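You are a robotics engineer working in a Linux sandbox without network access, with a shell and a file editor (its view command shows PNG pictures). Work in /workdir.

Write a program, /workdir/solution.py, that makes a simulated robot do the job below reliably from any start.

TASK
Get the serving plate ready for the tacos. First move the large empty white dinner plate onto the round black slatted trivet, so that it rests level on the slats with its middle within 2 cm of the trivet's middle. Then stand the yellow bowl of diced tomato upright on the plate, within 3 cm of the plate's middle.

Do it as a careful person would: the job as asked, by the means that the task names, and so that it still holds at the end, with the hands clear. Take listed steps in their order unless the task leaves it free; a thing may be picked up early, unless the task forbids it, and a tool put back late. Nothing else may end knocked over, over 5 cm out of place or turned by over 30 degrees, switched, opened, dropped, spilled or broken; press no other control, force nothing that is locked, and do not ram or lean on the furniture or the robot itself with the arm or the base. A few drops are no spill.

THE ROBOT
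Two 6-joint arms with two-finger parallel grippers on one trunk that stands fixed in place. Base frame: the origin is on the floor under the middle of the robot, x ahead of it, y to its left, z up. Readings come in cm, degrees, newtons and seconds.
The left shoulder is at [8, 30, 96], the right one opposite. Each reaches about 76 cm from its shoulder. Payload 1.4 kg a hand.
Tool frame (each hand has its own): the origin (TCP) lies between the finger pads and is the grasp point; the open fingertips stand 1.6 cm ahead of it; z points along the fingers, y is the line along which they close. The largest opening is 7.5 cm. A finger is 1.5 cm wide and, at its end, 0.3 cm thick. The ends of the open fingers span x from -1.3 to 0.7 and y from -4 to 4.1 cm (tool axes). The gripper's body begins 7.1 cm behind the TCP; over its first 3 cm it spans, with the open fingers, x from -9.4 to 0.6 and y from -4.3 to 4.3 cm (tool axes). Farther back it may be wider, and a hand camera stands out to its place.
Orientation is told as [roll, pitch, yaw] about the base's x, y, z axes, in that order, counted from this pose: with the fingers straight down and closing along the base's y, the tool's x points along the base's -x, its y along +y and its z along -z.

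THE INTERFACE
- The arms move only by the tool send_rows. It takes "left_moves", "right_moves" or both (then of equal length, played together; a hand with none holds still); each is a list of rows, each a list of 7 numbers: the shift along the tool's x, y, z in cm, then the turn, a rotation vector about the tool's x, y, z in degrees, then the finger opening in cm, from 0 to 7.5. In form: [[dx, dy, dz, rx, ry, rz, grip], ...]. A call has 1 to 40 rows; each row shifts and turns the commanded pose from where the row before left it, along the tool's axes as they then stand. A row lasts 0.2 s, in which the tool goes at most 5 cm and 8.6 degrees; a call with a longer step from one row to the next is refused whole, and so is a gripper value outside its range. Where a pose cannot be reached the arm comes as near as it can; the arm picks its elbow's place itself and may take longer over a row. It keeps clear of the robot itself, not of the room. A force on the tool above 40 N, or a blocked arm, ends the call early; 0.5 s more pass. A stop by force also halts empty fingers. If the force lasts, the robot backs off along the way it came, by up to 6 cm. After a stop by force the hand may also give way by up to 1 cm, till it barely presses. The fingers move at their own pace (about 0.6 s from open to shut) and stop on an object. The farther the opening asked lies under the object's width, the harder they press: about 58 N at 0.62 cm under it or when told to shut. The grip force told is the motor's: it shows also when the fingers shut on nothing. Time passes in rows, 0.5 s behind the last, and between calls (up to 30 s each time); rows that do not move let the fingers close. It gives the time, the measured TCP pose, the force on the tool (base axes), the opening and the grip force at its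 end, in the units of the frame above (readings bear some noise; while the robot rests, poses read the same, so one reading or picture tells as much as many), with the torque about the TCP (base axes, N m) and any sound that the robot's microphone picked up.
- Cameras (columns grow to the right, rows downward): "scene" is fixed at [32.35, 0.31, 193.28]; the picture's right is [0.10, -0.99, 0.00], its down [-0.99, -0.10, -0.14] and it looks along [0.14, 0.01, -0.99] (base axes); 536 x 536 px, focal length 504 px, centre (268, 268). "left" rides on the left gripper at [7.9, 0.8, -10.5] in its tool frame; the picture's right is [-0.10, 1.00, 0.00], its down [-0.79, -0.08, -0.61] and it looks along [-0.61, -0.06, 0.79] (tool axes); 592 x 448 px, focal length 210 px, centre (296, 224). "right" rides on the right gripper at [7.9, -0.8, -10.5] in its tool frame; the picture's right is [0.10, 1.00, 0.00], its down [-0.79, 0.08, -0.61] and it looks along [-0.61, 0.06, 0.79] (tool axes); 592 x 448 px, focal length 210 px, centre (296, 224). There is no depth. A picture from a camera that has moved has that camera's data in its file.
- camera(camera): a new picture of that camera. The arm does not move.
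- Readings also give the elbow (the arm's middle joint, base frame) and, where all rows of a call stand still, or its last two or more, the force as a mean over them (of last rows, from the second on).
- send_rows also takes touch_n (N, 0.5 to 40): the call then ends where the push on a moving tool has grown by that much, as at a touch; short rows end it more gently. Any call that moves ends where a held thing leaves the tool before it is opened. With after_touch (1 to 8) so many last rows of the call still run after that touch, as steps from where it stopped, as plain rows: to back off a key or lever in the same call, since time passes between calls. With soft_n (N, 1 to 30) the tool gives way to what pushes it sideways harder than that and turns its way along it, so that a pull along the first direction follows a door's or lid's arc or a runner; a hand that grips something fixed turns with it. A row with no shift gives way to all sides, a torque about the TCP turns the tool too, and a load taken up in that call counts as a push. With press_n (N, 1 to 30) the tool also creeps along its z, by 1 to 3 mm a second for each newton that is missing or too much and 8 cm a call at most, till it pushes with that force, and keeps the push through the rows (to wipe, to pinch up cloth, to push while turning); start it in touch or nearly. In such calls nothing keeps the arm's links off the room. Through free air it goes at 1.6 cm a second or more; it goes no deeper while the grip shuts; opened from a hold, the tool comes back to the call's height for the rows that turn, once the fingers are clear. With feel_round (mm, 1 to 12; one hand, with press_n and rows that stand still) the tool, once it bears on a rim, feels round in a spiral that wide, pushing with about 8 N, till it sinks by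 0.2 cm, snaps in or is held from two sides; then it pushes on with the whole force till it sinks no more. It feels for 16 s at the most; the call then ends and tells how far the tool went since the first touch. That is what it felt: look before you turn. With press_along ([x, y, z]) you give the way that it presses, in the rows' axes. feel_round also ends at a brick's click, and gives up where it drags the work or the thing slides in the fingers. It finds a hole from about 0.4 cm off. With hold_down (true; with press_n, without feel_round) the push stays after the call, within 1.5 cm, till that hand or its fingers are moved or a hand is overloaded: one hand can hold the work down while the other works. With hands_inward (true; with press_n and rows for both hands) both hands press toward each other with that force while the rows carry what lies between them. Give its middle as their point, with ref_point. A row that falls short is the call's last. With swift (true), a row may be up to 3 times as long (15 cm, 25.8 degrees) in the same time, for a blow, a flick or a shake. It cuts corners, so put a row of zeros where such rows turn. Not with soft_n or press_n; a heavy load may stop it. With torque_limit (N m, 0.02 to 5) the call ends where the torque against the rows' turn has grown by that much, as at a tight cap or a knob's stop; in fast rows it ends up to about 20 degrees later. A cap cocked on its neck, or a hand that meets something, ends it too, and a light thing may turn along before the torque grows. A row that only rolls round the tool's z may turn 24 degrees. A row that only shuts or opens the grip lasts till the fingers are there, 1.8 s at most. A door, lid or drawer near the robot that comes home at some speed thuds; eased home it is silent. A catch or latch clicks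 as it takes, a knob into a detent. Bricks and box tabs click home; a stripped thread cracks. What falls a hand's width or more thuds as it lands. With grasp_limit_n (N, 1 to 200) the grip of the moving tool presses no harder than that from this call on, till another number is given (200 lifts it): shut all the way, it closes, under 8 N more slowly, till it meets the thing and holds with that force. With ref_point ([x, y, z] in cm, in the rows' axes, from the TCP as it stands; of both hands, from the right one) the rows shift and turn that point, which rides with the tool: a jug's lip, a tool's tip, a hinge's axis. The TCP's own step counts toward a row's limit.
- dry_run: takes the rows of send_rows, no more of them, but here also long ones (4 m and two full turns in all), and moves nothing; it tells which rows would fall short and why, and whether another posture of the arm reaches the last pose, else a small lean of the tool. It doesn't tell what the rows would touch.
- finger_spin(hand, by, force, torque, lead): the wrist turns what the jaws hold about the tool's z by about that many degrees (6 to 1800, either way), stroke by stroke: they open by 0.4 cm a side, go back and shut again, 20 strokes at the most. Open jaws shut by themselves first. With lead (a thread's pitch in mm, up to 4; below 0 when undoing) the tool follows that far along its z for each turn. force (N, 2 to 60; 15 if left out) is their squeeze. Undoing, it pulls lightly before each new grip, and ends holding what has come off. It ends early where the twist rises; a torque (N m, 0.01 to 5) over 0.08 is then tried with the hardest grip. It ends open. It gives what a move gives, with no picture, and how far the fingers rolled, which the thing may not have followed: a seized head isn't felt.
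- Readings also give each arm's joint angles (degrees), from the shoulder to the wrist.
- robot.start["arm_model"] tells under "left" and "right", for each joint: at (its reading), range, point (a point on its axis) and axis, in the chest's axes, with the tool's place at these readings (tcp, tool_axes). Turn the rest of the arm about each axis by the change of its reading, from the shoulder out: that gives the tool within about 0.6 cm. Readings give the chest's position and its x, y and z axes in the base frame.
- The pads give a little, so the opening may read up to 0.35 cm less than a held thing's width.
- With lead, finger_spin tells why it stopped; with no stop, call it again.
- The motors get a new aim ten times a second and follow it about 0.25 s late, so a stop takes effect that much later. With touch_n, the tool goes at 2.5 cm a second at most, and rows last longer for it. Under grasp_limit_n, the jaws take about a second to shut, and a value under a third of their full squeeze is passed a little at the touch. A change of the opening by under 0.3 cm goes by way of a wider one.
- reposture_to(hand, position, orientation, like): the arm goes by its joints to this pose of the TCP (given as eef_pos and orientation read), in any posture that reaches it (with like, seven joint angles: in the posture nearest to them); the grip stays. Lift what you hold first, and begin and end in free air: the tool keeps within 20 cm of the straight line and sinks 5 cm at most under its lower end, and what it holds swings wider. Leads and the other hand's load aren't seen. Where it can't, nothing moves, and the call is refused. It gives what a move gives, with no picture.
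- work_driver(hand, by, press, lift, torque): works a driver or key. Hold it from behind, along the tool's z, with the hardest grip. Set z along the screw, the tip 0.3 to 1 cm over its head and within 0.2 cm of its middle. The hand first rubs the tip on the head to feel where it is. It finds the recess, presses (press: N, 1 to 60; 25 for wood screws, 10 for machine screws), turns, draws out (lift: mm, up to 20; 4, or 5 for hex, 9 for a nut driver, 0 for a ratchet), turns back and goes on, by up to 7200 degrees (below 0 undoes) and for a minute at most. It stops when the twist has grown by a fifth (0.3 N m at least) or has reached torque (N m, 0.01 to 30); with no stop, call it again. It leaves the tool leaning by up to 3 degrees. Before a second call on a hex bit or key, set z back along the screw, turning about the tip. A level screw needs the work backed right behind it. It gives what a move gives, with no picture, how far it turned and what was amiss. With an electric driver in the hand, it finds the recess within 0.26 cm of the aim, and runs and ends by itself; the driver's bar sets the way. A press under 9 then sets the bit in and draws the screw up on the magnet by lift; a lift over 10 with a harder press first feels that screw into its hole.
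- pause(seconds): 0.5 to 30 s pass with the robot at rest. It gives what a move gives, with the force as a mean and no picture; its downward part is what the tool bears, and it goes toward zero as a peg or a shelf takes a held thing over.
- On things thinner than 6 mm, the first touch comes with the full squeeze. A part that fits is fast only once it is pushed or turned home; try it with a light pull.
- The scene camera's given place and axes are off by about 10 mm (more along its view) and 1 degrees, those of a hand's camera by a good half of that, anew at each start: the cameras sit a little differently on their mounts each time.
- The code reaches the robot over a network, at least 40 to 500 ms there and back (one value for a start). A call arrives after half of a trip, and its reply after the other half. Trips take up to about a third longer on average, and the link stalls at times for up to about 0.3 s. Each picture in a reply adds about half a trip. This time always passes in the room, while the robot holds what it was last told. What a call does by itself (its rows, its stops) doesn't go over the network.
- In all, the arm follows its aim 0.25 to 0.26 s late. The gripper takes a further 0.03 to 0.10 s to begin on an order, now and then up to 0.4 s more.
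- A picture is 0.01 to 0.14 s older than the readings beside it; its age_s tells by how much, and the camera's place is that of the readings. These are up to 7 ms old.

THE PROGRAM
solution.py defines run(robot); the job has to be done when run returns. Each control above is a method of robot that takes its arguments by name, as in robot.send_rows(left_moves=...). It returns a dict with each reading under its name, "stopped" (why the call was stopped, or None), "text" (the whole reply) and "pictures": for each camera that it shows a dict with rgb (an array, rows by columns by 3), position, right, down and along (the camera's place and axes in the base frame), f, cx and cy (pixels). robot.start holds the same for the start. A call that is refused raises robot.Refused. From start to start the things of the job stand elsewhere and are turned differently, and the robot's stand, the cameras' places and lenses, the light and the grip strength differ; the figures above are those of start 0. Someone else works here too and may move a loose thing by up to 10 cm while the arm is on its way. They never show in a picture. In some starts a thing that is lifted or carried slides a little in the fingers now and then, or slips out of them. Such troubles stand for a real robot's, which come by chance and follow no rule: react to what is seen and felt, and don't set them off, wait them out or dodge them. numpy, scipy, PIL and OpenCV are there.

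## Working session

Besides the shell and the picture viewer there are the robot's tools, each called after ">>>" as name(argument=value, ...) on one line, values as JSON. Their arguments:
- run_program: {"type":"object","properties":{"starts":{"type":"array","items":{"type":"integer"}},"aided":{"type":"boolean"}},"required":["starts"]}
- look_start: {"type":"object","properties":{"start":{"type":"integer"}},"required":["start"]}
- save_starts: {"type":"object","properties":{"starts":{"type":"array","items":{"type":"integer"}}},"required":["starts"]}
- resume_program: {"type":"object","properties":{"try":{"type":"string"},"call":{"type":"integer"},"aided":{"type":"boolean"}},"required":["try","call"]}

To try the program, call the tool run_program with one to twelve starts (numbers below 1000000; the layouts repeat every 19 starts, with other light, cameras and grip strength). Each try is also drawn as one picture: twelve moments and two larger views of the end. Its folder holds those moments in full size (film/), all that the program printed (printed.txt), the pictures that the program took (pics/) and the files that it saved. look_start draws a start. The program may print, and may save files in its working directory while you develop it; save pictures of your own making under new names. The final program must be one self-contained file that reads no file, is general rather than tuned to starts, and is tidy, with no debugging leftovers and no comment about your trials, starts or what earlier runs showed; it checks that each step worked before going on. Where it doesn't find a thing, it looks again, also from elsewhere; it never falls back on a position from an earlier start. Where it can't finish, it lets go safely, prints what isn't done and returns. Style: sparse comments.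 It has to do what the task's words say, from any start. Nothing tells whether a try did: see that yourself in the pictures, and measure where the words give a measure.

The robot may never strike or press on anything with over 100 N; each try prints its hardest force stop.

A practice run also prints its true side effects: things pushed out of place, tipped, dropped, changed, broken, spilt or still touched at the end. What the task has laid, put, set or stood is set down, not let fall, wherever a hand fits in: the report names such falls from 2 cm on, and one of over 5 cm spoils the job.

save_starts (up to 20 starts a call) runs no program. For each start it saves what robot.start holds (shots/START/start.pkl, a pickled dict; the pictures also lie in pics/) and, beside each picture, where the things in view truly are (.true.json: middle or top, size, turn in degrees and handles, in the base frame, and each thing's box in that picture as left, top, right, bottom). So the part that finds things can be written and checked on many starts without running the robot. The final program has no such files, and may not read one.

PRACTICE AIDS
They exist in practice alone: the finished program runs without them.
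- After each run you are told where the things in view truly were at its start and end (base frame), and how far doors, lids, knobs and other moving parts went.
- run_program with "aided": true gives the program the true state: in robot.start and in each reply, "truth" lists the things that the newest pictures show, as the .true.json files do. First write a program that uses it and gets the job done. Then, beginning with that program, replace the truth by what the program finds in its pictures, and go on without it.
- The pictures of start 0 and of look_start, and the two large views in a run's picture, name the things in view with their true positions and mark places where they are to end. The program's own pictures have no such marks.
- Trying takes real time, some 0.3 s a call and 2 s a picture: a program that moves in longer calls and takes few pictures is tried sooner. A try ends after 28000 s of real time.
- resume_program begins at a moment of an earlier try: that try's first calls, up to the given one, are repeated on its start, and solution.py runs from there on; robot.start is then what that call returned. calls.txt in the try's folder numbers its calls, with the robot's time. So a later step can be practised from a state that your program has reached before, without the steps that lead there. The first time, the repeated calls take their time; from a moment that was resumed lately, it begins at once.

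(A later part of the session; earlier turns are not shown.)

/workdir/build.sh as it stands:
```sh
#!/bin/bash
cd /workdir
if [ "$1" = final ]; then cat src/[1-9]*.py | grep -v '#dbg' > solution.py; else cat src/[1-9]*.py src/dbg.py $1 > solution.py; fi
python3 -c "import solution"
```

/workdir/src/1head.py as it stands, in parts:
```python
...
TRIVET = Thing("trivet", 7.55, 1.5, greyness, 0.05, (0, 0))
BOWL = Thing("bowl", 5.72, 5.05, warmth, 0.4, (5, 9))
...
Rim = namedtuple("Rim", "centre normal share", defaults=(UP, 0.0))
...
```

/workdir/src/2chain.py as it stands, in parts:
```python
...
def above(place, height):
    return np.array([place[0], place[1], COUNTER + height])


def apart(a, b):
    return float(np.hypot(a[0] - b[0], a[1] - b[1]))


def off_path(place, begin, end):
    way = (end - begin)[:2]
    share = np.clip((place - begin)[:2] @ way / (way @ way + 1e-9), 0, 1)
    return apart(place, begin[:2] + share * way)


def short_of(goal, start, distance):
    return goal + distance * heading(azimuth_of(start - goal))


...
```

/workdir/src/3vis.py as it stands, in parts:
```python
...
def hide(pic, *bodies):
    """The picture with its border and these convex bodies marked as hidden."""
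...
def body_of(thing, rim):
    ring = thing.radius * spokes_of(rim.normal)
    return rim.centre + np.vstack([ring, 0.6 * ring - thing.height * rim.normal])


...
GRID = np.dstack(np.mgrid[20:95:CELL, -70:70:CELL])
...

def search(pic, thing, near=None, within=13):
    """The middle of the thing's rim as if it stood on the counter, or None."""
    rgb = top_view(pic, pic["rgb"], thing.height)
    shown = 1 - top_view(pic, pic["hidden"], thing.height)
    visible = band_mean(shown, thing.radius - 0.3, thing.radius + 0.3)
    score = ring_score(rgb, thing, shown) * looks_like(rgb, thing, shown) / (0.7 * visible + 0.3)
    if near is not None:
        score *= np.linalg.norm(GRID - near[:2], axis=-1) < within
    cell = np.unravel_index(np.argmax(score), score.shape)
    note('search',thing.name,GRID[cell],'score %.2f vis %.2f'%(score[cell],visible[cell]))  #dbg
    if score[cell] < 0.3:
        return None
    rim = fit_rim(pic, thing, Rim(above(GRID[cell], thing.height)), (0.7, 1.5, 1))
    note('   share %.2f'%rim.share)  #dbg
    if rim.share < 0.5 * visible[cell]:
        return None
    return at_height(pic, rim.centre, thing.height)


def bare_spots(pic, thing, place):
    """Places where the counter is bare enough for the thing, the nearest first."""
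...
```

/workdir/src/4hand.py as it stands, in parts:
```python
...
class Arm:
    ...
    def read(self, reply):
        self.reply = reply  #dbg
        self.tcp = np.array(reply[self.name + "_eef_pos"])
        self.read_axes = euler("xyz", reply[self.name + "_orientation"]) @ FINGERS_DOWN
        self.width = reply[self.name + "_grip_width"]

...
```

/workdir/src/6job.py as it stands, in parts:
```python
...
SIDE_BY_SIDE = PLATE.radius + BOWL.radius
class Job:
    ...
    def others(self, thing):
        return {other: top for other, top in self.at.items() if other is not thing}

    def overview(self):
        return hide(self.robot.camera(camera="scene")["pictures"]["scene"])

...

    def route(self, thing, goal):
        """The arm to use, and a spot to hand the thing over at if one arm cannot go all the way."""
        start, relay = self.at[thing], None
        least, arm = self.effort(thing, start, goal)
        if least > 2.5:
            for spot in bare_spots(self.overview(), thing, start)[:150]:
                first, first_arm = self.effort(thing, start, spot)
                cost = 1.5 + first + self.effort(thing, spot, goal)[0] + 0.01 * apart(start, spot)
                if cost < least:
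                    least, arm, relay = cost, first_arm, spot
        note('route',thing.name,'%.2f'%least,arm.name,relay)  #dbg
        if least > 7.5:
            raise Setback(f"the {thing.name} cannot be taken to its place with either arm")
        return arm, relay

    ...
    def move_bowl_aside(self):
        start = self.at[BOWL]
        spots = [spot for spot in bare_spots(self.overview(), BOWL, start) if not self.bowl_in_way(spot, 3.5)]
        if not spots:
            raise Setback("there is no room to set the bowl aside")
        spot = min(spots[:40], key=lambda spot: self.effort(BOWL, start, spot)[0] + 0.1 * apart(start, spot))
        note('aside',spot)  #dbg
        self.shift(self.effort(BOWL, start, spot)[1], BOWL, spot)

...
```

View /workdir/a.png

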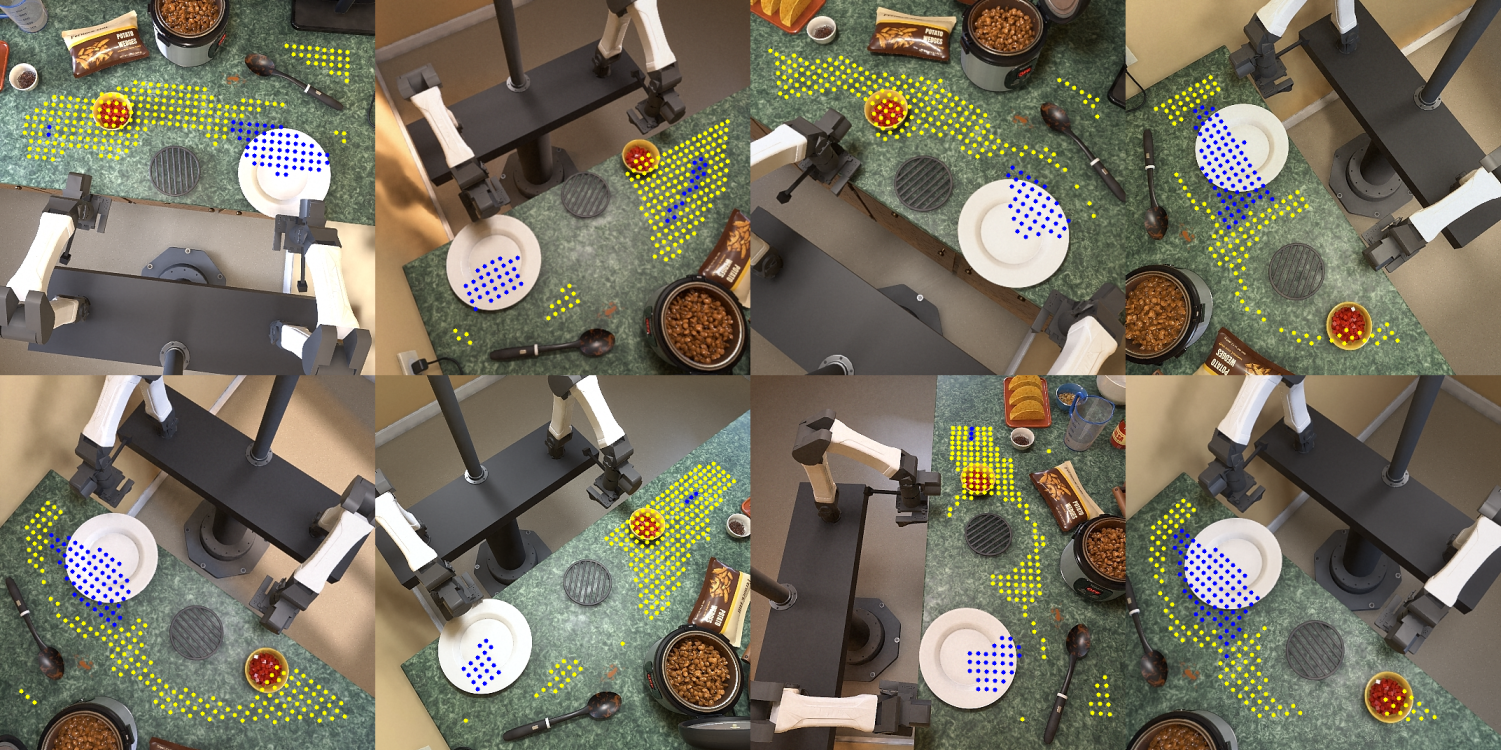

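```bash
cd /workdir && cat > ed.py <<'EOF'
def sub(f,a,b):
    f='/workdir/src/'+f+'.py';s=open(f).read();assert s.count(a)==1,(f,a,s.count(a));open(f,'w').write(s.replace(a,b))
EOF
python3 - <<'EOF'
from ed import sub
sub('3vis','''    if near is not None:
        score *= np.linalg.norm(GRID - near[:2], axis=-1) < within
''','''    score *= visible > 0.6 if near is None else (visible > 0.22) & (np.linalg.norm(GRID - near[:2], axis=-1) < 13)
''')
sub('3vis','near=None, within=13','near=None')
sub('3vis','rim.share < 0.5 * visible[cell]','rim.share < 0.07 + 0.48 * visible[cell]')
sub('3vis','+ 0.028','+ 0.033')
sub('6job','''    def route(''','''    def free_spots(self, thing):
        pic = hide(self.overview(), *(body_of(other, Rim(top)) for other, top in self.others(thing).items()))
        place, trivet = self.at[thing], self.at[TRIVET]
        if thing is BOWL:
            return bare_spots(pic, thing, place)
        on_the_way = [short_of(trivet, place, distance) for distance in np.arange(23, apart(place, trivet), 2)]
        return on_the_way + [spot for spot in bare_spots(pic, thing, place)
                             if off_path(self.at[BOWL], place, above(spot, 0)) > SIDE_BY_SIDE + 1]

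    def route(''')
sub('6job','bare_spots(self.overview(), thing, start)[:150]','self.free_spots(thing)[:150]')
sub('6job','bare_spots(self.overview(), BOWL, start)','self.free_spots(BOWL)')
EOF
./build.sh
```

```text
(no output)
```

>>> run_program(starts=[0,4,6,8,15,16], aided=true)

```text
start 0: the program ran to its end; ended at 104 s after 68 calls; force stops 0; side effects: none; picture: runs/013_start0/film.png
truly, at the start (base frame, cm): dinner plate middle [52.1, -25.7, 91.2], turned 10.0 degrees; trivet middle [49.3, 6.3, 90.8], turned -169.0 degrees; tomato bowl middle [64.2, 26.3, 92.6], turned 43.0 degrees; packet drawer middle [59.6, -33.9, 74.2], slid to 0.0 (shut 0.0, open 34.0); utensil drawer middle [59.6, 50.6, 74.2], slid to 0.0 (shut 0.0, open 34.0); linen drawer middle [59.6, 8.4, 74.2], slid to 0.0 (shut 0.0, open 34.0)
truly, at the end (base frame, cm): dinner plate middle [49.6, 6.4, 92.8], turned 43.0 degrees; tomato bowl middle [49.2, 6.4, 94.7], turned 11.0 degrees
truly, parts that move: packet drawer slides from 0 (shut) to 340 (open) mm: 0 at the start, 0 to 0 on the way, 0 at the end; utensil drawer slides from 0 (shut) to 340 (open) mm: 0 at the start, 0 to 0 on the way, 0 at the end; linen drawer slides from 0 (shut) to 340 (open) mm: 0 at the start, 0 to 0 on the way, 0 at the end; lid release button slides from 0 (shut) to 4 (open) mm: -0 at the start, -0 to -0 on the way, -0 at the end
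Done: the plate is on the trivet and the bowl stands on the plate.

start 4: the program ran to its end; ended at 226 s after 175 calls; force stops 0; side effects: none; picture: runs/013_start4/film.png
truly, at the start (base frame, cm): dinner plate middle [47.0, -34.1, 91.2], turned -84.0 degrees; trivet middle [43.2, -1.5, 90.8], turned 132.0 degrees; tomato bowl middle [50.8, 26.3, 92.6], turned -102.0 degrees; utensil drawer middle [54.6, 45.6, 74.2], slid to 0.0 (shut 0.0, open 34.0); black air fryer plug middle [64.0, -58.8, 106.2], turned -180.0 degrees; packet drawer middle [54.6, -38.9, 74.2], slid to 0.0 (shut 0.0, open 34.0)
truly, at the end (base frame, cm): dinner plate middle [43.8, -1.2, 92.8], turned -28.0 degrees; tomato bowl middle [43.2, -1.3, 94.7], turned -108.0 degrees; packet drawer middle [54.6, -38.9, 74.2], slid to 0.0 (shut 0.0, open 34.0); black air fryer plug middle [64.0, -58.8, 106.2], turned -180.0 degrees
truly, parts that move: utensil drawer slides from 0 (shut) to 340 (open) mm: 0 at the start, 0 to 0 on the way, 0 at the end; packet drawer slides from 0 (shut) to 340 (open) mm: 0 at the start, 0 to 0 on the way, 0 at the end; linen drawer slides from 0 (shut) to 340 (open) mm: 0 at the start, 0 to 0 on the way, 0 at the end; lid release button slides from 0 (shut) to 4 (open) mm: -0 at the start, -0 to -0 on the way, -0 at the end; cook button slides from 0 (shut) to 2 (open) mm: -0 at the start, -0 to -0 on the way, -0 at the end; warm button slides from 0 (shut) to 2 (open) mm: -0 at the start, -0 to -0 on the way, -0 at the end
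Done: the plate is on the trivet and the bowl stands on the plate.

start 6: the program ran to its end; ended at 84 s after 64 calls; force stops 0; side effects: none; picture: runs/013_start6/film.png
truly, at the start (base frame, cm): dinner plate middle [47.0, -41.4, 91.2], turned -173.0 degrees; trivet middle [50.5, -11.3, 90.8], turned 60.0 degrees; tomato bowl middle [55.0, 29.2, 92.6], turned 37.0 degrees; utensil drawer middle [54.6, 40.6, 74.2], slid to 0.0 (shut 0.0, open 34.0); packet drawer middle [54.6, -43.9, 74.2], slid to 0.0 (shut 0.0, open 34.0); small bowl middle [67.0, 44.5, 92.0], turned -90.0 degrees; linen drawer middle [54.6, -1.6, 74.2], slid to 0.0 (shut 0.0, open 34.0)
truly, at the end (base frame, cm): dinner plate middle [50.5, -10.8, 92.8], turned -135.0 degrees; tomato bowl middle [50.2, -10.7, 94.7], turned -8.0 degrees; packet drawer middle [54.6, -43.9, 74.2], slid to 0.0 (shut 0.0, open 34.0); small bowl middle [67.0, 44.5, 92.0], turned -90.0 degrees
truly, parts that move: utensil drawer slides from 0 (shut) to 340 (open) mm: 0 at the start, 0 to 0 on the way, 0 at the end; packet drawer slides from 0 (shut) to 340 (open) mm: 0 at the start, 0 to 0 on the way, 0 at the end; linen drawer slides from 0 (shut) to 340 (open) mm: 0 at the start, 0 to 0 on the way, 0 at the end; cook button slides from 0 (shut) to 2 (open) mm: -0 at the start, -0 to -0 on the way, -0 at the end; lid release button slides from 0 (shut) to 4 (open) mm: -0 at the start, -0 to -0 on the way, -0 at the end; warm button slides from 0 (shut) to 2 (open) mm: -0 at the start, -0 to -0 on the way, -0 at the end
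Done: the plate is on the trivet and the bowl stands on the plate.

start 8: the program ran to its end; ended at 93 s after 70 calls; force stops 0; side effects: none; picture: runs/013_start8/film.png
truly, at the start (base frame, cm): dinner plate middle [55.0, -23.0, 91.2], turned -90.0 degrees; trivet middle [54.3, 4.1, 90.8], turned 130.0 degrees; tomato bowl middle [66.0, 30.2, 92.6], turned 100.0 degrees; packet drawer middle [59.6, -28.9, 74.2], slid to 0.0 (shut 0.0, open 34.0); linen drawer middle [59.6, 13.4, 74.2], slid to 0.0 (shut 0.0, open 34.0); utensil drawer middle [59.6, 55.6, 74.2], slid to 0.0 (shut 0.0, open 34.0)
truly, at the end (base frame, cm): dinner plate middle [54.3, 4.6, 92.8], turned -71.0 degrees; tomato bowl middle [54.0, 4.8, 94.7], turned 67.0 degrees; black air fryer plug middle [69.0, -48.8, 106.2], turned -180.0 degrees
truly, parts that move: packet drawer slides from 0 (shut) to 340 (open) mm: 0 at the start, 0 to 0 on the way, 0 at the end; linen drawer slides from 0 (shut) to 340 (open) mm: 0 at the start, 0 to 0 on the way, 0 at the end; utensil drawer slides from 0 (shut) to 340 (open) mm: 0 at the start, 0 to 0 on the way, 0 at the end; cook button slides from 0 (shut) to 2 (open) mm: -0 at the start, -0 to -0 on the way, -0 at the end; warm button slides from 0 (shut) to 2 (open) mm: -0 at the start, -0 to -0 on the way, -0 at the end; lid release button slides from 0 (shut) to 4 (open) mm: -0 at the start, -0 to -0 on the way, -0 at the end
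Setback: the plate is not where it was
Done: the plate is on the trivet and the bowl stands on the plate.

start 15: the program ran to its end; ended at 126 s after 88 calls; force stops 0; side effects: none; picture: runs/013_start15/film.png
truly, at the start (base frame, cm): dinner plate middle [53.6, -16.2, 91.2], turned 5.0 degrees; trivet middle [59.9, 22.1, 90.8], turned 37.0 degrees; tomato bowl middle [56.2, 40.9, 92.6], turned 82.0 degrees; packet drawer middle [59.6, -28.9, 74.2], slid to 0.0 (shut 0.0, open 34.0); linen drawer middle [59.6, 13.4, 74.2], slid to 0.0 (shut 0.0, open 34.0); utensil drawer middle [59.6, 55.6, 74.2], slid to 0.0 (shut 0.0, open 34.0)
truly, at the end (base frame, cm): dinner plate middle [59.4, 22.3, 92.8], turned 36.0 degrees; tomato bowl middle [59.0, 22.1, 94.7], turned 56.0 degrees
truly, parts that move: packet drawer slides from 0 (shut) to 340 (open) mm: 0 at the start, 0 to 0 on the way, 0 at the end; linen drawer slides from 0 (shut) to 340 (open) mm: 0 at the start, 0 to 0 on the way, 0 at the end; utensil drawer slides from 0 (shut) to 340 (open) mm: 0 at the start, 0 to 0 on the way, 0 at the end; lid release button slides from 0 (shut) to 4 (open) mm: -0 at the start, -0 to -0 on the way, -0 at the end; cook button slides from 0 (shut) to 2 (open) mm: -0 at the start, -0 to -0 on the way, -0 at the end
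Done: the plate is on the trivet and the bowl stands on the plate.

start 16: the program ran to its end; ended at 89 s after 69 calls; force stops 0; side effects: none; picture: runs/013_start16/film.png
truly, at the start (base frame, cm): dinner plate middle [49.1, -20.3, 91.2], turned -90.0 degrees; trivet middle [41.0, 6.6, 90.8], turned -89.0 degrees; tomato bowl middle [44.9, 29.5, 92.6], turned -159.0 degrees; packet drawer middle [54.6, -33.9, 74.2], slid to 0.0 (shut 0.0, open 34.0); utensil drawer middle [54.6, 50.6, 74.2], slid to 0.0 (shut 0.0, open 34.0); linen drawer middle [54.6, 8.4, 74.2], slid to 0.0 (shut 0.0, open 34.0); small bowl middle [67.0, 54.5, 92.0], turned -90.0 degrees
truly, at the end (base frame, cm): dinner plate middle [40.3, 6.2, 92.7], turned -59.0 degrees; tomato bowl middle [40.0, 6.0, 94.6], turned 162.0 degrees; packet drawer middle [54.6, -33.9, 74.2], slid to 0.0 (shut 0.0, open 34.0)
truly, parts that move: packet drawer slides from 0 (shut) to 340 (open) mm: 0 at the start, 0 to 0 on the way, 0 at the end; utensil drawer slides from 0 (shut) to 340 (open) mm: 0 at the start, 0 to 0 on the way, 0 at the end; linen drawer slides from 0 (shut) to 340 (open) mm: 0 at the start, 0 to 0 on the way, 0 at the end; lid release button slides from 0 (shut) to 4 (open) mm: -0 at the start, -0 to -0 on the way, -0 at the end
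Done: the plate is on the trivet and the bowl stands on the plate.
```

```bash
cd /workdir && grep -h 'after\|SETB\|STOP\|route\|aside' runs/013_start*/dbg.txt | cut -c1-230; echo; cut -c1-215 runs/013_start15/dbg.txt | grep -v 'search\|   share\|parked\|Stance' | sed 's/ F \[[^]]*\]//; s/  */ /g'; echo; head -18 runs/013_start8/dbg.txt | grep view | cut -c1-230
```

```text
 11.5 p1 route plate 0.12 right None
 52.5 p16 after [35.26  1.61 97.21] lag [-0.05  0.22  0.86] p 25.5 F [0.0, -1.1, -2.4] w 3.49 share 0.82 [-0.68  0.3   0.16] tilt 0.6 ('P', [49.6, 6.4, 92.8], 0) ('T', [49.3, 6.3, 90.8], 0)
 57.7 p17 route bowl 1.08 left None
 11.1 p2 aside [56.  45.2]
 45.1 p10 route plate 0.39 left None
 85.1 p25 after [43.5  18.36 99.17] lag [-0.02 -0.21  0.54] p 25.1 F [1.4, 0.5, -3.7] w 3.48 share 0.77 [ 0.   -0.51 -0.42] tilt 0.5 ('P', [59.4, 22.3, 92.8], 0) ('T', [59.9, 22.1, 90.8], 0)
 89.5 p26 route bowl 0.36 left None
  9.7 p1 route plate 0.03 right None
 49.0 p19 after [25.48 -0.16 98.01] lag [-0.    0.43  0.97] p 26.2 F [1.5, 2.4, -2.7] w 3.45 share 0.69 [-1.76 -0.26 -0.12] tilt 0.8 ('P', [40.6, 6.4, 92.8], 0) ('T', [41.0, 6.6, 90.8], 0)
 54.2 p20 route bowl 0.00 left None
  7.9 p1 route plate 0.00 right None
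 42.5 p16 after [28.21 -6.31 97.46] lag [-0.01  0.31  0.59] p 24.2 F [1.7, 0.5, -2.9] w 3.46 share 0.79 [1.24 0.18 0.08] tilt 0.9 ('P', [43.9, -0.4, 92.8], 0) ('T', [43.2, -1.5, 90.8], 0)
 47.3 p17 route bowl 0.00 left None
 83.2 p30 aside [ 58.4 -24.4]
115.2 p38 route plate 0.07 left None
149.5 p51 after [29.1   6.01 97.6 ] lag [ 0.23 -0.28  0.93] p 27.0 F [0.2, -0.2, -3.2] w 3.54 share 0.76 [-0.33  0.76 -0.87] tilt 5.6 ('P', [43.3, -1.2, 92.8], 0) ('T', [43.2, -1.5, 90.8], 0)
154.1 p52 route plate 0.00 right None
185.6 p65 after [29.55 -6.9  97.45] lag [-0.19  0.35  0.61] p 25.1 F [0.8, -0.1, -4.8] w 3.48 share 0.78 [ 0.64 -0.5   0.05] tilt 0.1 ('P', [43.8, -1.2, 92.8], 0) ('T', [43.2, -1.5, 90.8], 0)
190.2 p66 route bowl 0.00 right None
  9.7 p1 route plate 0.00 right None
 42.6 p16 after [ 34.39 -10.53  98.76] lag [-0.11  0.3   0.56] p 25.6 F [-0.9, -4.1, -2.8] w 3.49 share 0.69 [-0.19  0.66 -0.04] tilt 0.9 ('P', [50.5, -10.8, 92.8], 0) ('T', [50.5, -11.3, 90.8], 0)
 46.6 p17 route bowl 0.98 left None
 10.8 p1 route plate 0.15 right None
 15.8 p3 SETBACK the plate is not where it was
 20.4 p4 route plate 0.25 right None
 52.2 p17 after [37.71  0.29 99.  ] lag [-0.01  0.34  0.25] p 24.8 F [1.0, -0.3, -2.8] w 3.48 share 0.70 [-0.01 -0.27  0.27] tilt 0.5 ('P', [54.3, 4.6, 92.8], 0) ('T', [54.3, 4.1, 90.8], 0)
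 56.4 p18 route bowl 1.08 left None

 11.1 p1 survey (('T', [59.9, 22.1, 90.8], 0), array([ 1.16, 0.73, -0.05])) (('P', [53.6, -16.2, 91.2], 0), array([1.33, 0.74, 0. ])) (('B', [56.2, 40.9, 92.6], 0), array([ 1.09, 0.57, -0.07]))
 11.1 p2 aside [56. 45.2]
 18.7 p3 view0 [ 48.29 39.47 105.29] lag [ 0.21 0.03 -0.24] p 71.2 w 3.19 share 0.91 d [-1.05 -0.42 0.85] tilt 1.0 err [0.04 0.15 0.77] ('B', [56.2, 40.9, 92.6], 0)
 20.5 p4 view1 [ 48.99 39.38 102.6 ] lag [ 0.2 -0.02 -0.65] p 71.0 w 3.19 share 0.90 d [ 0. -0.2 -0.11] tilt 0.2 err [ 0.13 -0.19 0.71] ('B', [56.2, 40.9, 92.6], 0)
 22.3 p4 settle [ 0.07 -0.13 -0.82]
 23.4 p5 view2 [49.89 39.37 99.42] lag [ 0.05 -0.14 -0.83] p 70.8 w 3.19 share 0.88 d [ 0.04 -0.13 -0.28] tilt 0.3 err [ 0.18 -0.3 0.45] ('B', [56.2, 40.9, 92.6], 0)
 25.7 p5 settle [-0.09 -0.09 -0.7 ]
 26.6 p6 view3 [51.14 39.46 95.23] lag [-0.12 -0.1 -0.69] p 71.0 w 3.19 share 0.81 d [ 0. 0.04 -0.1 ] tilt 0.0 err [ 0.17 -0.28 0.33] ('B', [56.2, 40.9, 92.6], 0)
 29.2 p6 shut [51.01 39.55 95.1 ] lag [ 0.08 -0.08 -0.1 ] p 71.4 w 0.36
 31.1 p7 inspect [51.18 39.7 96.49] lag [0.79 0.16 1.28] p 71.3 w 0.36 share 0.74 moved [-0.03 -0.36 0.05] n [-1.47 -2.37] miss [-0.21 -0.02 -0.21] err [ 0.02 -0.2 0.54] ('B', [56.4, 40.7, 9
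 33.7 p8 inspect [50.08 43.21 96.71] lag [0.71 0.26 1.05] p 72.1 w 0.36 share 0.72 moved [ 0.03 -0.06 -0.01] n [-1.13 -0.57] miss [-0.29 -0.06 -0.34] err [ 0.07 -0.05 0.47] ('B', [55.2, 44.4, 94
 36.2 p8 landed [49.81 43.07 95.11] lag [ 0.08 0.11 -0.43] p 73.1 w 0.36
 36.2 p9 ('B', [54.9, 44.3, 92.6], 0)
 45.1 p10 survey (('T', [59.9, 22.1, 90.8], 0), array([ 1.16, 0.71, -0.05])) (('P', [53.6, -16.2, 91.2], 0), array([1.33, 0.74, 0. ])) (('B', [54.9, 44.3, 92.6], 0), array([ 1.06, 0.59, -0.07]))
 45.1 p10 route plate 0.39 left None
 50.1 p11 view0 [ 38.81 -10.59 101.26] lag [-0.23 -0.21 -0.26] p 32.1 w 3.53 share 0.86 d [-1.5 -1.25 1.06] tilt 1.0 err [-0.18 -0.51 1.06] ('P', [53.6, -16.2, 91.2], 0)
 51.5 p12 view1 [ 38.42 -11.73 98.94] lag [-0.35 -0.05 -0.64] p 25.6 w 3.53 share 0.77 d [-0.02 0.06 -0.01] tilt 0.2 err [-0.3 -0.34 0.79] ('P', [53.6, -16.2, 91.2], 0)
 53.1 p12 settle [-0.31 0.2 -0.59]
 54.0 p13 view2 [ 38.5 -11.8 94.27] lag [-0.42 0.13 -0.56] p 23.6 w 3.53 share 0.69 d [-0.06 -0.05 -0.01] tilt 0.1 err [-0.37 -0.42 0.77] ('P', [53.6, -16.2, 91.2], 0)
 56.1 p14 view3 [ 43.43 -13.36 94.06] lag [-0.11 -0.12 -0.38] p 21.6 w 3.53 share 0.60 d [0.28 0.29 0.06] tilt 0.0 err [-0.09 -0.13 0.84] ('P', [53.6, -16.2, 91.2], 0)
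 59.0 p14 shut [ 43.52 -13.36 93.41] lag [-0.11 0.23 -0.07] p 18.8 w 0.46
 62.5 p15 inspect [ 43.38 -13.36 95.07] lag [ 0.01 -0.07 5.68] p 8.4 w 0.48 share 0.43 moved [-0.06 0.21 0.14] n [-0.63 -0.47] miss [-0.35 -0.13 -0.44] err [-0.28 -0.07 0.99] ('P', [54.2, -1
 67.6 p16 inspect [45.56 2.21 95.78] lag [ 0.28 -0.15 5.5 ] p 9.2 w 0.48 share 0.41 moved [-0.01 -0.3 -0. ] n [ 0.23 -0.97] miss [-0.16 0.21 0.5 ] err [-0.2 -0.15 0.74] ('P', [56.7, 1.1, 
 67.6 p17 track 0.96 offset [-1.41 -0.83 0.84] togo [ 3.16 21.03] [ 1.2 0.68 -0.1 ] [ 1.16 0.71 -0.05] ('T', [59.9, 22.1, 90.8], 0)
 70.9 p18 inspect [47.1 9.5 95.72] lag [0.14 0.21 5.21] p 9.1 w 0.48 share 0.41 moved [-0.06 0.24 0. ] n [ 0.32 -0.68] miss [-0.28 0.11 0.54] err [-0.26 0.03 0.71] ('P', [58.3, 10.0, 9
 70.9 p19 track 0.96 offset [-1.45 -0.71 0.84] togo [ 1.57 12.11] [ 1.19 0.73 -0.14] [ 1.16 0.74 -0.05] ('T', [59.9, 22.1, 90.8], 0)
 74.3 p20 inspect [49.25 18.6 96. ] lag [0.16 0.22 4.74] p 8.7 w 0.48 share 0.39 moved [0.04 0.02 0.08] n [ 0.03 -0.42] miss [-0.36 0.19 0.1 ] err [-0.22 0.01 0.64] ('P', [60.1, 21.4, 94.8]
 74.3 p21 track 0.96 offset [-1.38 -0.68 0.84] togo [-0.22 0.73] [ 1.17 0.69 -0.2 ] [ 1.15 0.72 -0.05] ('T', [59.9, 22.1, 90.8], 0)
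 76.2 p22 inspect [48.83 19.39 95.81] lag [0.34 0.14 4.87] p 9.1 w 0.48 share 0.41 moved [-0.06 0.1 -0.05] n [ 0.58 -0.67] miss [-0.07 -0.05 0.42] err [-0.31 0.17 0.63] ('P', [59.7, 22.2, 9
 76.2 p23 track 0.96 offset [-1.47 -0.49 0.84] togo [ 0.19 -0.04] [ 1.16 0.66 -0.22] [ 1.15 0.72 -0.05] ('T', [59.9, 22.1, 90.8], 0)
 80.0 p23 landed [48.68 19.41 94.35] lag [0.04 0.04 0.36] p 17.6 w 0.43
 80.0 p24 ('P', [59.4, 22.3, 92.9], 1)
 85.1 p25 after [43.5 18.36 99.17] lag [-0.02 -0.21 0.54] p 25.1 w 3.48 share 0.77 [ 0. -0.51 -0.42] tilt 0.5 ('P', [59.4, 22.3, 92.8], 0) ('T', [59.9, 22.1, 90.8], 0)
 89.5 p26 survey (('T', [59.9, 22.1, 90.8], 0), array([ 1.15, 0.72, -0.05])) (('P', [59.4, 22.3, 92.8], 0), array([ 1.2, 0.7, -0.1])) (('B', [54.9, 44.3, 92.6], 0), array([ 1.05, 0.59, -0.07]))
 89.5 p26 route bowl 0.36 left None
 93.8 p27 view0 [ 47.26 42.17 105.27] lag [ 0.07 0.15 -0.22] p 71.7 w 3.17 share 0.88 d [-1.07 -0.68 0.64] tilt 0.9 err [-0.02 -0.09 0.57] ('B', [54.9, 44.3, 92.6], 0)
 95.1 p28 view1 [ 47.92 42.19 102.4 ] lag [ 0.09 -0.01 -0.59] p 71.6 w 3.17 share 0.89 d [ 0.03 -0.17 -0.1 ] tilt 0.4 err [ 0.16 -0.26 0.59] ('B', [54.9, 44.3, 92.6], 0)
 96.5 p28 settle [ 0.16 0.07 -0.59]
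 97.4 p29 view2 [48.8 42.22 99.34] lag [ 0.09 0.05 -0.65] p 71.3 w 3.17 share 0.88 d [-0.03 0.01 -0.1 ] tilt 0.2 err [ 0.18 -0.24 0.54] ('B', [54.9, 44.3, 92.6], 0)
 99.2 p29 settle [ 0.04 0.08 -0.69]
100.1 p30 view3 [49.94 42.48 95.26] lag [-0.03 0.14 -0.62] p 71.6 w 3.17 share 0.80 d [-0.02 0.08 -0.19] tilt 0.5 err [ 0.14 -0.16 0.33] ('B', [54.9, 44.3, 92.6], 0)
102.3 p30 shut [49.95 42.5 95.2 ] lag [-0.09 0.14 -0.24] p 72.0 w 0.46
104.2 p31 inspect [49.98 42.47 96.15] lag [0.87 0.37 1.57] p 72.1 w 0.46 share 0.74 moved [-0.06 -0.17 -0.01] n [-0.6 -1.98] miss [-0.02 0.01 0.23] err [ 0.11 -0.21 0.56] ('B', [55.0, 44.0, 
111.3 p33 inspect [ 53.76 23.1 100.37] lag [ 1.17 -0.02 1. ] p 66.9 w 0.46 share 0.69 moved [ 0.1 0.03 -0.08] n [-6.8 2.02] miss [ 0.05 0.09 -0.53] err [-0.06 -0.16 0.38] ('B', [59.1, 
111.3 p33 plate share 0.38 [-0.05 -0.35 0.18] [-1.06 0.19] [ 0.25 -0.4 0.44] [-0.06 -0.16 0.38]
113.1 p34 inspect [53.69 22.62 98.97] lag [0.99 0.1 1.39] p 68.0 w 0.46 share 0.72 moved [-0.05 -0.03 -0.07] n [-5.97 1.3 ] miss [ 0.07 0.24 -0.08] err [-0.06 -0.21 0.31] ('B', [59.0, 22.0, 96
113.1 p34 plate share 0.37 [ 0.01 -0.04 0.06] [ 0.16 -0.29] [ 0.15 -0.43 0.39] [-0.06 -0.21 0.31]
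114.8 p35 inspect [53.78 22.64 98.84] lag [0.98 0.04 0.88] p 67.7 w 0.46 share 0.72 moved [ 0.02 -0.01 -0.01] n [-6.29 1.77] miss [-0.04 0.19 -0.69] err [-0.06 -0.28 0.3 ] ('B', [59.1, 22.1, 96
117.1 p35 landed [53.47 22.66 97.16] lag [ 0.3 0.07 -0.36] p 68.8 w 0.46
117.1 p36 ('B', [58.8, 22.1, 95.0], 6)
125.8 p37 survey (('T', [59.9, 22.1, 90.8], 0), array([ 1.15, 0.72, -0.05])) (('P', [59.4, 22.3, 92.8], 0), array([ 1.19, 0.7 , -0.1 ])) (('B', [59.0, 22.1, 94.7], 0), array([1.17, 0.63, 0.12]))

 14.3 p2 view0 [ 39.14 -19.23 101.1 ] lag [ 0.07 -0.05 -0.1 ] p 32.2 F [-0.1, -2.5, 2.0] w 3.5 share 0.73 d [-1.07  0.72  0.4 ] tilt 4.1 err [-0.42  0.14  0.4 ] ('P', [55.0, -23.0, 91.2], 0)
 15.8 p3 view1 [ 38.94 -19.35  97.94] lag [-0.07 -0.13 -0.16] p 25.8 F [1.6, 1.7, 2.3] w 3.5 share 0.86 d [ 3.94  5.09 -0.06] tilt 0.4 err [-0.48 -0.63  0.22] ('P', [58.8, -17.7, 91.2], 0)
```

```bash
cd /workdir && cat > lg.sh <<'EOF'
#!/bin/bash
grep -v 'search\|   share\|parked\|Stance' runs/$1/dbg.txt | sed 's/ F \[[^]]*\]//; s/  */ /g; s/array//g' | cut -c1-240
EOF
chmod +x lg.sh; ./lg.sh 013_start4 | sed -n '7,38p'; ./lg.sh 013_start4 | grep -A22 'route plate 0.07'; grep -h -A1 'search trivet' runs/013_start*/dbg.txt | grep -v '^--' | paste - - | grep -v 'vis 1.00' | sed 's/  */ /g'
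```

```text
 20.2 p5 shut [ 38.47 -29.32 92.15] lag [-0.24 -0.1 -0.45] p 17.4 w 0.36
 22.6 p6 inspect [ 38.26 -28.91 92.8 ] lag [ 0.1 -0.26 2.78] p 8.9 w 0.36 share 0.50 moved [-0.05 -0.03 0.05] n [0.82 0.1 ] miss [-0.17 -0.31 0.38] err [ 0.87 -0.15 -0.78] ('P', [47.2, -33.9, 92.8], 1)
 26.9 p7 inspect [ 35.22 -21.59 94.51] lag [0.36 0.11 2.75] p 7.9 w 0.34 share 0.47 moved [-0.09 -0.06 -0.06] n [-0.01 0.01] miss [0.07 0.09 0.04] err [ 0.57 -0.23 -0.93] ('P', [45.5, -23.1, 94.8], 1)
 26.9 p8 track 0.96 offset [ 1.11 -2.18 -0.8 ] togo [-2.42 21.37] [-0.55 1.95 -0.14] [-0.66 1.72 -0.05] ('T', [43.2, -1.5, 90.8], 0)
 29.9 p9 inspect [ 33.98 -14.74 94.48] lag [0.59 0.47 3. ] p 7.6 w 0.34 share 0.47 moved [-0.29 0.34 0.03] n [-0.33 -0.03] miss [ 0.48 -0.01 -0.02] err [ 0.37 0.04 -0.87] ('P', [44.3, -13.9, 94.8], 1)
 29.9 p10 track 0.96 offset [ 0.89 -1.75 -0.8 ] togo [-1.2 12.33] [-0.53 1.79 -0.08] [-0.62 1.72 -0.05] ('T', [43.2, -1.5, 90.8], 0)
 33.0 p11 inspect [33.25 -5.88 94.56] lag [0.49 0.8 3.66] p 7.6 w 0.29 share 0.42 moved [-0.2 -0.04 -0.05] n [-0.1 -0.48] miss [ 0.29 0.44 -0.06] err [-0.28 -0.25 -0.74] ('P', [43.5, -2.3, 94.7], 1)
 33.0 p12 track 0.97 offset [ 0.36 -1.85 -0.8 ] togo [-0.29 0.86] [-0.64 1.6 0.06] [-0.63 1.66 -0.05] ('T', [43.2, -1.5, 90.8], 0)
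 34.6 p13 inspect [33.12 -4.76 94.6 ] lag [0.51 0.57 3.6 ] p 7.3 w 0.29 share 0.46 moved [-0.11 -0.12 0.03] n [-0.24 -0.72] miss [ 0.27 0.22 -0.18] err [-0.35 -0.37 -0.71] ('P', [43.3, -1.1, 94.8], 1)
 34.6 p14 track 0.96 offset [ 0.29 -1.98 -0.8 ] togo [-0.09 -0.35] [-0.64 1.61 0.08] [-0.63 1.66 -0.05] ('T', [43.2, -1.5, 90.8], 0)
 37.9 p14 landed [33.27 -4.42 93.43] lag [ 0.09 0.02 -0.38] p 15.2 w 0.23
 37.9 p15 ('P', [43.9, -0.4, 92.9], 2)
 42.5 p16 after [28.21 -6.31 97.46] lag [-0.01 0.31 0.59] p 24.2 w 3.46 share 0.79 [1.24 0.18 0.08] tilt 0.9 ('P', [43.9, -0.4, 92.8], 0) ('T', [43.2, -1.5, 90.8], 0)
 47.3 p17 survey (('T', [43.2, -1.5, 90.8], 0), ([-0.63, 1.66, -0.05])) (('P', [43.9, -0.4, 92.8], 0), ([-0.72, 1.62, -0.1 ])) (('B', [50.8, 26.3, 92.6], 0), ([-0.89, 1.3 , -0.07]))
 47.3 p17 route bowl 0.00 left None
 50.5 p18 view0 [ 40.73 28.18 104.78] lag [ 0.19 -0.09 0.27] p 71.5 w 3.2 share 0.93 d [ 0.83 -0.58 0.43] tilt 0.6 err [-0.06 0.72 0.36] ('B', [50.8, 26.3, 92.6], 0)
 52.2 p19 view1 [ 43.41 27.55 101.89] lag [ 0.09 -0.13 -0.35] p 71.1 w 3.2 share 0.84 d [ 0.1 -0.16 -0.13] tilt 0.3 err [0.08 0.47 0.28] ('B', [50.8, 26.3, 92.6], 0)
 53.8 p20 view2 [44.25 27.19 99.12] lag [ 0.06 0. -0.29] p 71.4 w 3.2 share 0.83 d [-0.02 -0.08 -0.15] tilt 0.1 err [0.07 0.37 0.16] ('B', [50.8, 26.3, 92.6], 0)
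 56.1 p21 view3 [45.46 26.95 95.16] lag [ 0.03 0.08 -0.32] p 71.2 w 3.2 share 0.80 d [-0.05 -0.01 -0.17] tilt 0.5 err [ 0.03 0.35 -0.01] ('B', [50.8, 26.3, 92.6], 0)
 58.2 p21 shut [45.42 27.02 94.78] lag [ 0.02 -0. -0.15] p 71.6 w 0.6
 59.9 p22 inspect [45.45 27.05 95.76] lag [0.99 0.01 1.45] p 71.9 w 0.6 share 0.71 moved [-0.1 -0.27 0.05] n [-3.21 -1.45] miss [-0.18 0.16 0.21] err [-0.07 0.38 0.14] ('B', [50.8, 26.0, 93.6], 3)
 61.9 p23 inspect [44.48 22.45 96.28] lag [ 0.68 -0.08 1.05] p 74.6 w 0.6 share 0.71 moved [-0.01 -0.01 -0.1 ] n [-0.71 0.2 ] miss [-0.28 0.05 0.04] err [0.16 0.39 0.11] ('B', [49.5, 20.8, 93.8], 0)
 68.7 p25 inspect [ 40.34 4.63 100.58] lag [ 0.42 -1.27 0.88] p 74.9 w 0.47 share 0.72 moved [ 0.81 0.66 -2.27] n [ 4.17 -13.28] miss [-0.8 -2.81 1.8 ] err [ 0.37 -0.29 0.31] ('B', [44.9, 2.2, 95.6], 15)
 68.7 p25 plate share 0.28 [-2.58 -3.7 1.74] [-0.15 9.59] [ 2.72 11.47 2.38] [ 0.37 -0.29 0.31]
 73.1 p26 inspect [ 36.84 0.74 100.59] lag [ 0.54 -0.67 1.69] p 62.8 w 0.47 share 0.79 moved [ 0.07 -0.17 0.01] n [-0.14 0.14] miss [-0.39 0.16 0.13] err [ 0.39 0.75 -0.41] ('B', [41.5, -3.4, 97.4], 8)
 73.1 p26 plate share 0.09 [ 0.13 2.8 -1.24] [ 1.89 -3.04] [ 3.04 15.8 -0.04] [ 0.39 0.75 -0.41]
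 74.6 p27 inspect [ 36.86 0.66 100.47] lag [ 0.45 -0.46 1. ] p 61.6 w 0.47 share 0.80 moved [-0.06 0.06 -0. ] n [-1.81 0.32] miss [-0.53 0.19 -0.69] err [ 0.28 0.84 -0.39] ('B', [41.6, -3.5, 97.4], 9)
 76.6 p27 landed [37.06 0.52 99.92] lag [-0.54 0.29 -1.36] p 60.2 w 0.47
 76.6 p28 ('B', [42.0, -3.8, 97.9], 16)
 83.2 p29 survey (('T', [43.2, -1.5, 90.8], 0), ([-0.66, 1.69, -0.05])) (('P', [38.4, -15.6, 92.0], 6), ([-0.51, 1.86, -0.15])) (('B', [38.4, -13.1, 94.2], 6), ([-0.52, 1.52, -0.2 ]))
 83.2 p30 aside [ 58.4 -24.4]
 88.8 p31 view0 [ 29.92 -16.4 106.68] lag [ 0.16 0.32 -0.16] p 71.6 w 3.17 share 0.90 d [ 0.34 -3. -0.1 ] tilt 7.3 err [-0.19 -1.48 -0.31] ('B', [38.4, -13.1, 94.2], 6)
115.2 p38 route plate 0.07 left None
120.2 p39 view0 [ 23.13 -4.36 101.26] lag [ 0.33 -0.4 0.39] p 32.9 w 3.54 share 0.77 d [ 1.55 0.96 -0.71] tilt 11.1 err [ 1.04 2.82 -0.87] ('P', [38.4, -15.6, 92.0], 6)
121.4 p40 view1 [25.04 -5.86 98.87] lag [ 0.59 -0.07 0.13] p 26.2 w 3.54 share 0.77 d [ 0.26 -0.11 0.37] tilt 10.2 err [ 1.31 2.71 -0.5 ] ('P', [38.4, -15.6, 92.0], 6)
122.6 p40 settle [0.66 0.06 0.07]
123.4 p41 view2 [26.15 -5.22 95.06] lag [ 0.5 -0.09 0.18] p 24.2 w 3.54 share 0.73 d [ 0.2 -0.49 -0.17] tilt 10.0 err [ 1.51 2.22 -0.67] ('P', [38.4, -15.6, 92.0], 6)
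125.4 p41 settle [ 0.75 -0.4 0.54]
126.4 p42 view3 [30.8 -8.4 94.05] lag [ 0.71 -0.28 0.42] p 22.3 w 3.54 share 0.62 d [-0.3 -0.76 0.34] tilt 9.7 err [ 1.21 1.46 -0.32] ('P', [38.4, -15.6, 92.0], 6)
129.5 p42 shut [30.07 -8.52 93.18] lag [ 0.37 -0.44 0.86] p 20.5 w 0.49
132.8 p43 inspect [29.55 -7.59 93.79] lag [ 0.61 -0.45 6.12] p 10.6 w 0.55 share 0.49 moved [-0.32 -0.38 0.39] n [ 0.24 -1.43] miss [0.53 0.18 1.5 ] err [ 1.2 1.47 -0.37] ('P', [37.7, -14.9, 93.4], 4)
135.6 p44 inspect [30.67 -5.71 93.71] lag [ 0.86 -0.5 6.23] p 11.6 w 0.55 share 0.49 moved [-0.08 0.01 0.04] n [ 1.23 -1.8 ] miss [ 0.47 -0.24 1.74] err [ 1.33 1.58 -0.41] ('P', [38.7, -13.0, 93.2], 3)
135.6 p45 track 0.94 offset [ 1.79 -0.14 -0.17] togo [ 4.32 11.48] [-0.47 1.72 -0.24] [-0.65 1.7 -0.05] ('T', [43.2, -1.5, 90.8], 0)
140.0 p46 inspect [33.63 3.29 93.74] lag [ 0.76 -0.26 5.35] p 11.8 w 0.55 share 0.49 moved [-0.24 0.03 0.03] n [ 1.66 -2.14] miss [ 0.54 -0.14 1.73] err [ 0.7 1.8 -0.6] ('P', [43.0, -2.2, 93.4], 3)
140.0 p47 track 0.94 offset [ 1.34 0.28 -0.17] togo [0.19 0.84] [-0.64 1.53 -0.43] [-0.65 1.66 -0.05] ('T', [43.2, -1.5, 90.8], 0)
141.6 p48 inspect [34.05 4.08 93.79] lag [ 0.78 -0.27 5.35] p 12.0 w 0.55 share 0.49 moved [-0.13 0.1 0.07] n [ 1.84 -2.01] miss [ 0.42 -0.24 1.63] err [ 0.62 1.85 -0.6 ] ('P', [43.4, -1.3, 93.5], 2)
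141.6 p49 track 0.94 offset [ 1.19 0.35 -0.17] togo [-0.28 -0.03] [-0.58 1.5 -0.43] [-0.65 1.66 -0.05] ('T', [43.2, -1.5, 90.8], 0)
145.0 p49 landed [33.93 4.2 93.55] lag [ 0.55 -0.12 -0.02] p 18.5 w 0.52
145.0 p50 ('P', [43.3, -1.2, 92.8], 0)
149.5 p51 after [29.1 6.01 97.6 ] lag [ 0.23 -0.28 0.93] p 27.0 w 3.54 share 0.76 [-0.33 0.76 -0.87] tilt 5.6 ('P', [43.3, -1.2, 92.8], 0) ('T', [43.2, -1.5, 90.8], 0)
154.1 p52 survey (('T', [43.2, -1.5, 90.8], 0), ([-0.65, 1.66, -0.05])) (('P', [43.3, -1.2, 92.8], 0), ([-0.61, 1.64, -0.1 ])) (('B', [58.7, -26.5, 92.6], 0), ([-0.75, 2.18, -0.07]))
154.1 p52 route plate 0.00 right None
158.6 p53 view0 [ 26.75 -4.79 102.43] lag [-0.26 0.07 0.07] p 32.0 w 3.51 share 0.74 d [ 1.27 -2.52 -0.62] tilt 0.8 err [ 0.66 -0.88 -0.72] ('P', [43.3, -1.2, 92.8], 0)
160.0 p54 view1 [28.63 -6.03 98.54] lag [-0.08 -0.05 0.02] p 26.4 w 3.51 share 0.71 d [ 0.1 0.01 -0.11] tilt 0.1 err [ 0.86 -0.95 -0.64] ('P', [43.3, -1.2, 92.8], 0)
161.4 p55 view2 [29.14 -5.81 94.32] lag [-0.2 -0.18 0.03] p 24.2 w 3.51 share 0.69 d [-0.02 0.13 -0.03] tilt 0.2 err [ 0.84 -0.81 -0.67] ('P', [43.3, -1.2, 92.8], 0)
 32.8 p8 search trivet [51. 6.] score 0.67 vis 0.95	 32.8 p8 share 0.94
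 36.5 p10 search trivet [51. 6.2] score 0.54 vis 0.49	 36.5 p10 share 0.49
 57.7 p17 search trivet [57.8 15.8] score 0.16 vis 0.44	 57.7 p17 survey (('T', [49.3, 6.3, 90.8], 0), array([ 1.79, -0.23, -0.05])) (('P', [49.6, 6.4, 92.8], 0), array([ 1.79, -0.23, -0.1 ])) (('B', [64.2, 26.3, 92.6], 0), array([ 2.03, -0.6 , -0.07]))
103.0 p29 search trivet [60.2 2.6] score 0.13 vis 0.31	103.0 p29 survey (('T', [49.3, 6.3, 90.8], 0), array([ 1.79, -0.23, -0.05])) (('P', [49.6, 6.4, 92.8], 0), array([ 1.8 , -0.24, -0.1 ])) (('B', [49.2, 6.4, 94.7], 0), array([ 1.7 , -0.42, 0.12]))
 67.6 p17 search trivet [61. 22.8] score 0.62 vis 0.92	 67.6 p17 share 0.92
 70.9 p19 search trivet [61. 23.] score 0.50 vis 0.50	 70.9 p19 share 0.47
 89.5 p26 search trivet [50.2 27.4] score 0.17 vis 0.45	 89.5 p26 survey (('T', [59.9, 22.1, 90.8], 0), array([ 1.15, 0.72, -0.05])) (('P', [59.4, 22.3, 92.8], 0), array([ 1.2, 0.7, -0.1])) (('B', [54.9, 44.3, 92.6], 0), array([ 1.05, 0.59, -0.07]))
125.8 p37 search trivet [50. 27.6] score 0.17 vis 0.46	125.8 p37 survey (('T', [59.9, 22.1, 90.8], 0), array([ 1.15, 0.72, -0.05])) (('P', [59.4, 22.3, 92.8], 0), array([ 1.19, 0.7 , -0.1 ])) (('B', [59.0, 22.1, 94.7], 0), array([1.17, 0.63, 0.12]))
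 28.3 p8 search trivet [42.2 6.6] score 0.48 vis 0.80	 28.3 p8 share 0.58
 31.4 p10 search trivet [42.2 6.6] score 0.44 vis 0.43	 31.4 p10 share 0.37
 54.2 p20 search trivet [49. 17.6] score 0.14 vis 0.51	 54.2 p20 survey (('T', [41.0, 6.6, 90.8], 0), array([ 1.21, 0.1 , -0.05])) (('P', [40.6, 6.4, 92.8], 0), array([ 1.21, 0.09, -0.1 ])) (('B', [44.9, 29.5, 92.6], 0), array([ 1.18, 0.11, -0.07]))
 88.5 p32 search trivet [33.4 -0.4] score 0.16 vis 0.40	 88.5 p32 survey (('T', [41.0, 6.6, 90.8], 0), array([ 1.21, 0.1 , -0.05])) (('P', [40.3, 6.2, 92.7], 8), array([1.18, 0.14, 0. ])) (('B', [40.0, 6.0, 94.6], 8), array([ 1.04, -0.09, 0.23]))
 26.9 p8 search trivet [42.6 0.2] score 0.62 vis 0.97	 26.9 p8 share 0.96
 29.9 p10 search trivet [42.6 0.2] score 0.46 vis 0.51	 29.9 p10 share 0.50
 47.3 p17 search trivet [45.2 12.6] score 0.15 vis 0.46	 47.3 p17 survey (('T', [43.2, -1.5, 90.8], 0), array([-0.63, 1.66, -0.05])) (('P', [43.9, -0.4, 92.8], 0), array([-0.72, 1.62, -0.1 ])) (('B', [50.8, 26.3, 92.6], 0), array([-0.89, 1.3 , -0.07]))
 83.2 p29 search trivet [42.6 0.2] score 0.52 vis 0.59	 83.2 p29 share 0.59
115.2 p38 search trivet [42.6 0.2] score 0.52 vis 0.59	115.2 p38 share 0.59
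135.6 p45 search trivet [42.6 0.2] score 0.48 vis 0.50	135.6 p45 share 0.49
154.1 p52 search trivet [45.2 12.8] score 0.17 vis 0.51	154.1 p52 survey (('T', [43.2, -1.5, 90.8], 0), array([-0.65, 1.66, -0.05])) (('P', [43.3, -1.2, 92.8], 0), array([-0.61, 1.64, -0.1 ])) (('B', [58.7, -26.5, 92.6], 0), array([-0.75, 2.18, -0.07]))
172.6 p59 search trivet [42.6 0.2] score 0.49 vis 0.50	172.6 p59 share 0.48
190.2 p66 search trivet [45.2 12.8] score 0.15 vis 0.50	190.2 p66 survey (('T', [43.2, -1.5, 90.8], 0), array([-0.64, 1.67, -0.05])) (('P', [43.8, -1.2, 92.8], 0), array([-0.62, 1.68, -0.1 ])) (('B', [58.7, -26.5, 92.6], 0), array([-0.74, 2.19, -0.07]))
225.6 p78 search trivet [45.2 12.8] score 0.16 vis 0.50	225.6 p78 survey (('T', [43.2, -1.5, 90.8], 0), array([-0.64, 1.67, -0.05])) (('P', [43.8, -1.2, 92.8], 0), array([-0.62, 1.68, -0.1 ])) (('B', [43.2, -1.3, 94.7], 0), array([-0.65, 1.57, 0.12]))
 27.5 p8 search trivet [ 50.6 -10.6] score 0.62 vis 0.82	 27.5 p8 share 0.79
 30.4 p10 search trivet [ 50.6 -10.6] score 0.49 vis 0.46	 30.4 p10 share 0.46
 46.6 p17 search trivet [43.8 0.4] score 0.13 vis 0.49	 46.6 p17 survey (('T', [50.5, -11.3, 90.8], 0), array([ 0.15, 0.82, -0.05])) (('P', [50.5, -10.8, 92.8], 0), array([ 0.28, 0.74, -0.1 ])) (('B', [55.0, 29.2, 92.6], 0), array([ 0.96, 0.96, -0.07]))
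 83.4 p29 search trivet [43.6 0.4] score 0.12 vis 0.50	 83.4 p29 survey (('T', [50.5, -11.3, 90.8], 0), array([ 0.15, 0.82, -0.05])) (('P', [50.5, -10.8, 92.8], 0), array([ 0.27, 0.73, -0.1 ])) (('B', [50.2, -10.7, 94.7], 0), array([0.15, 0.56, 0.12]))
 20.4 p4 search trivet [54.8 3.4] score 0.61 vis 0.82	 20.4 p4 share 0.81
 39.2 p11 search trivet [55. 3.2] score 0.50 vis 0.44	 39.2 p11 share 0.43
 56.4 p18 search trivet [49.4 -8.4] score 0.10 vis 0.56	 56.4 p18 survey (('T', [54.3, 4.1, 90.8], 0), array([ 0.62, -0.76, -0.05])) (('P', [54.3, 4.6, 92.8], 0), array([ 0.61, -0.78, -0.1 ])) (('B', [66.0, 30.2, 92.6], 0), array([ 0.47, -0.76, -0.07]))
 92.5 p30 search trivet [49.4 11.6] score 0.11 vis 0.32	 92.5 p30 survey (('T', [54.3, 4.1, 90.8], 0), array([ 0.62, -0.76, -0.05])) (('P', [54.3, 4.6, 92.8], 0), array([ 0.6 , -0.79, -0.1 ])) (('B', [54.0, 4.8, 94.7], 0), array([ 0.45, -0.91, 0.12]))
```

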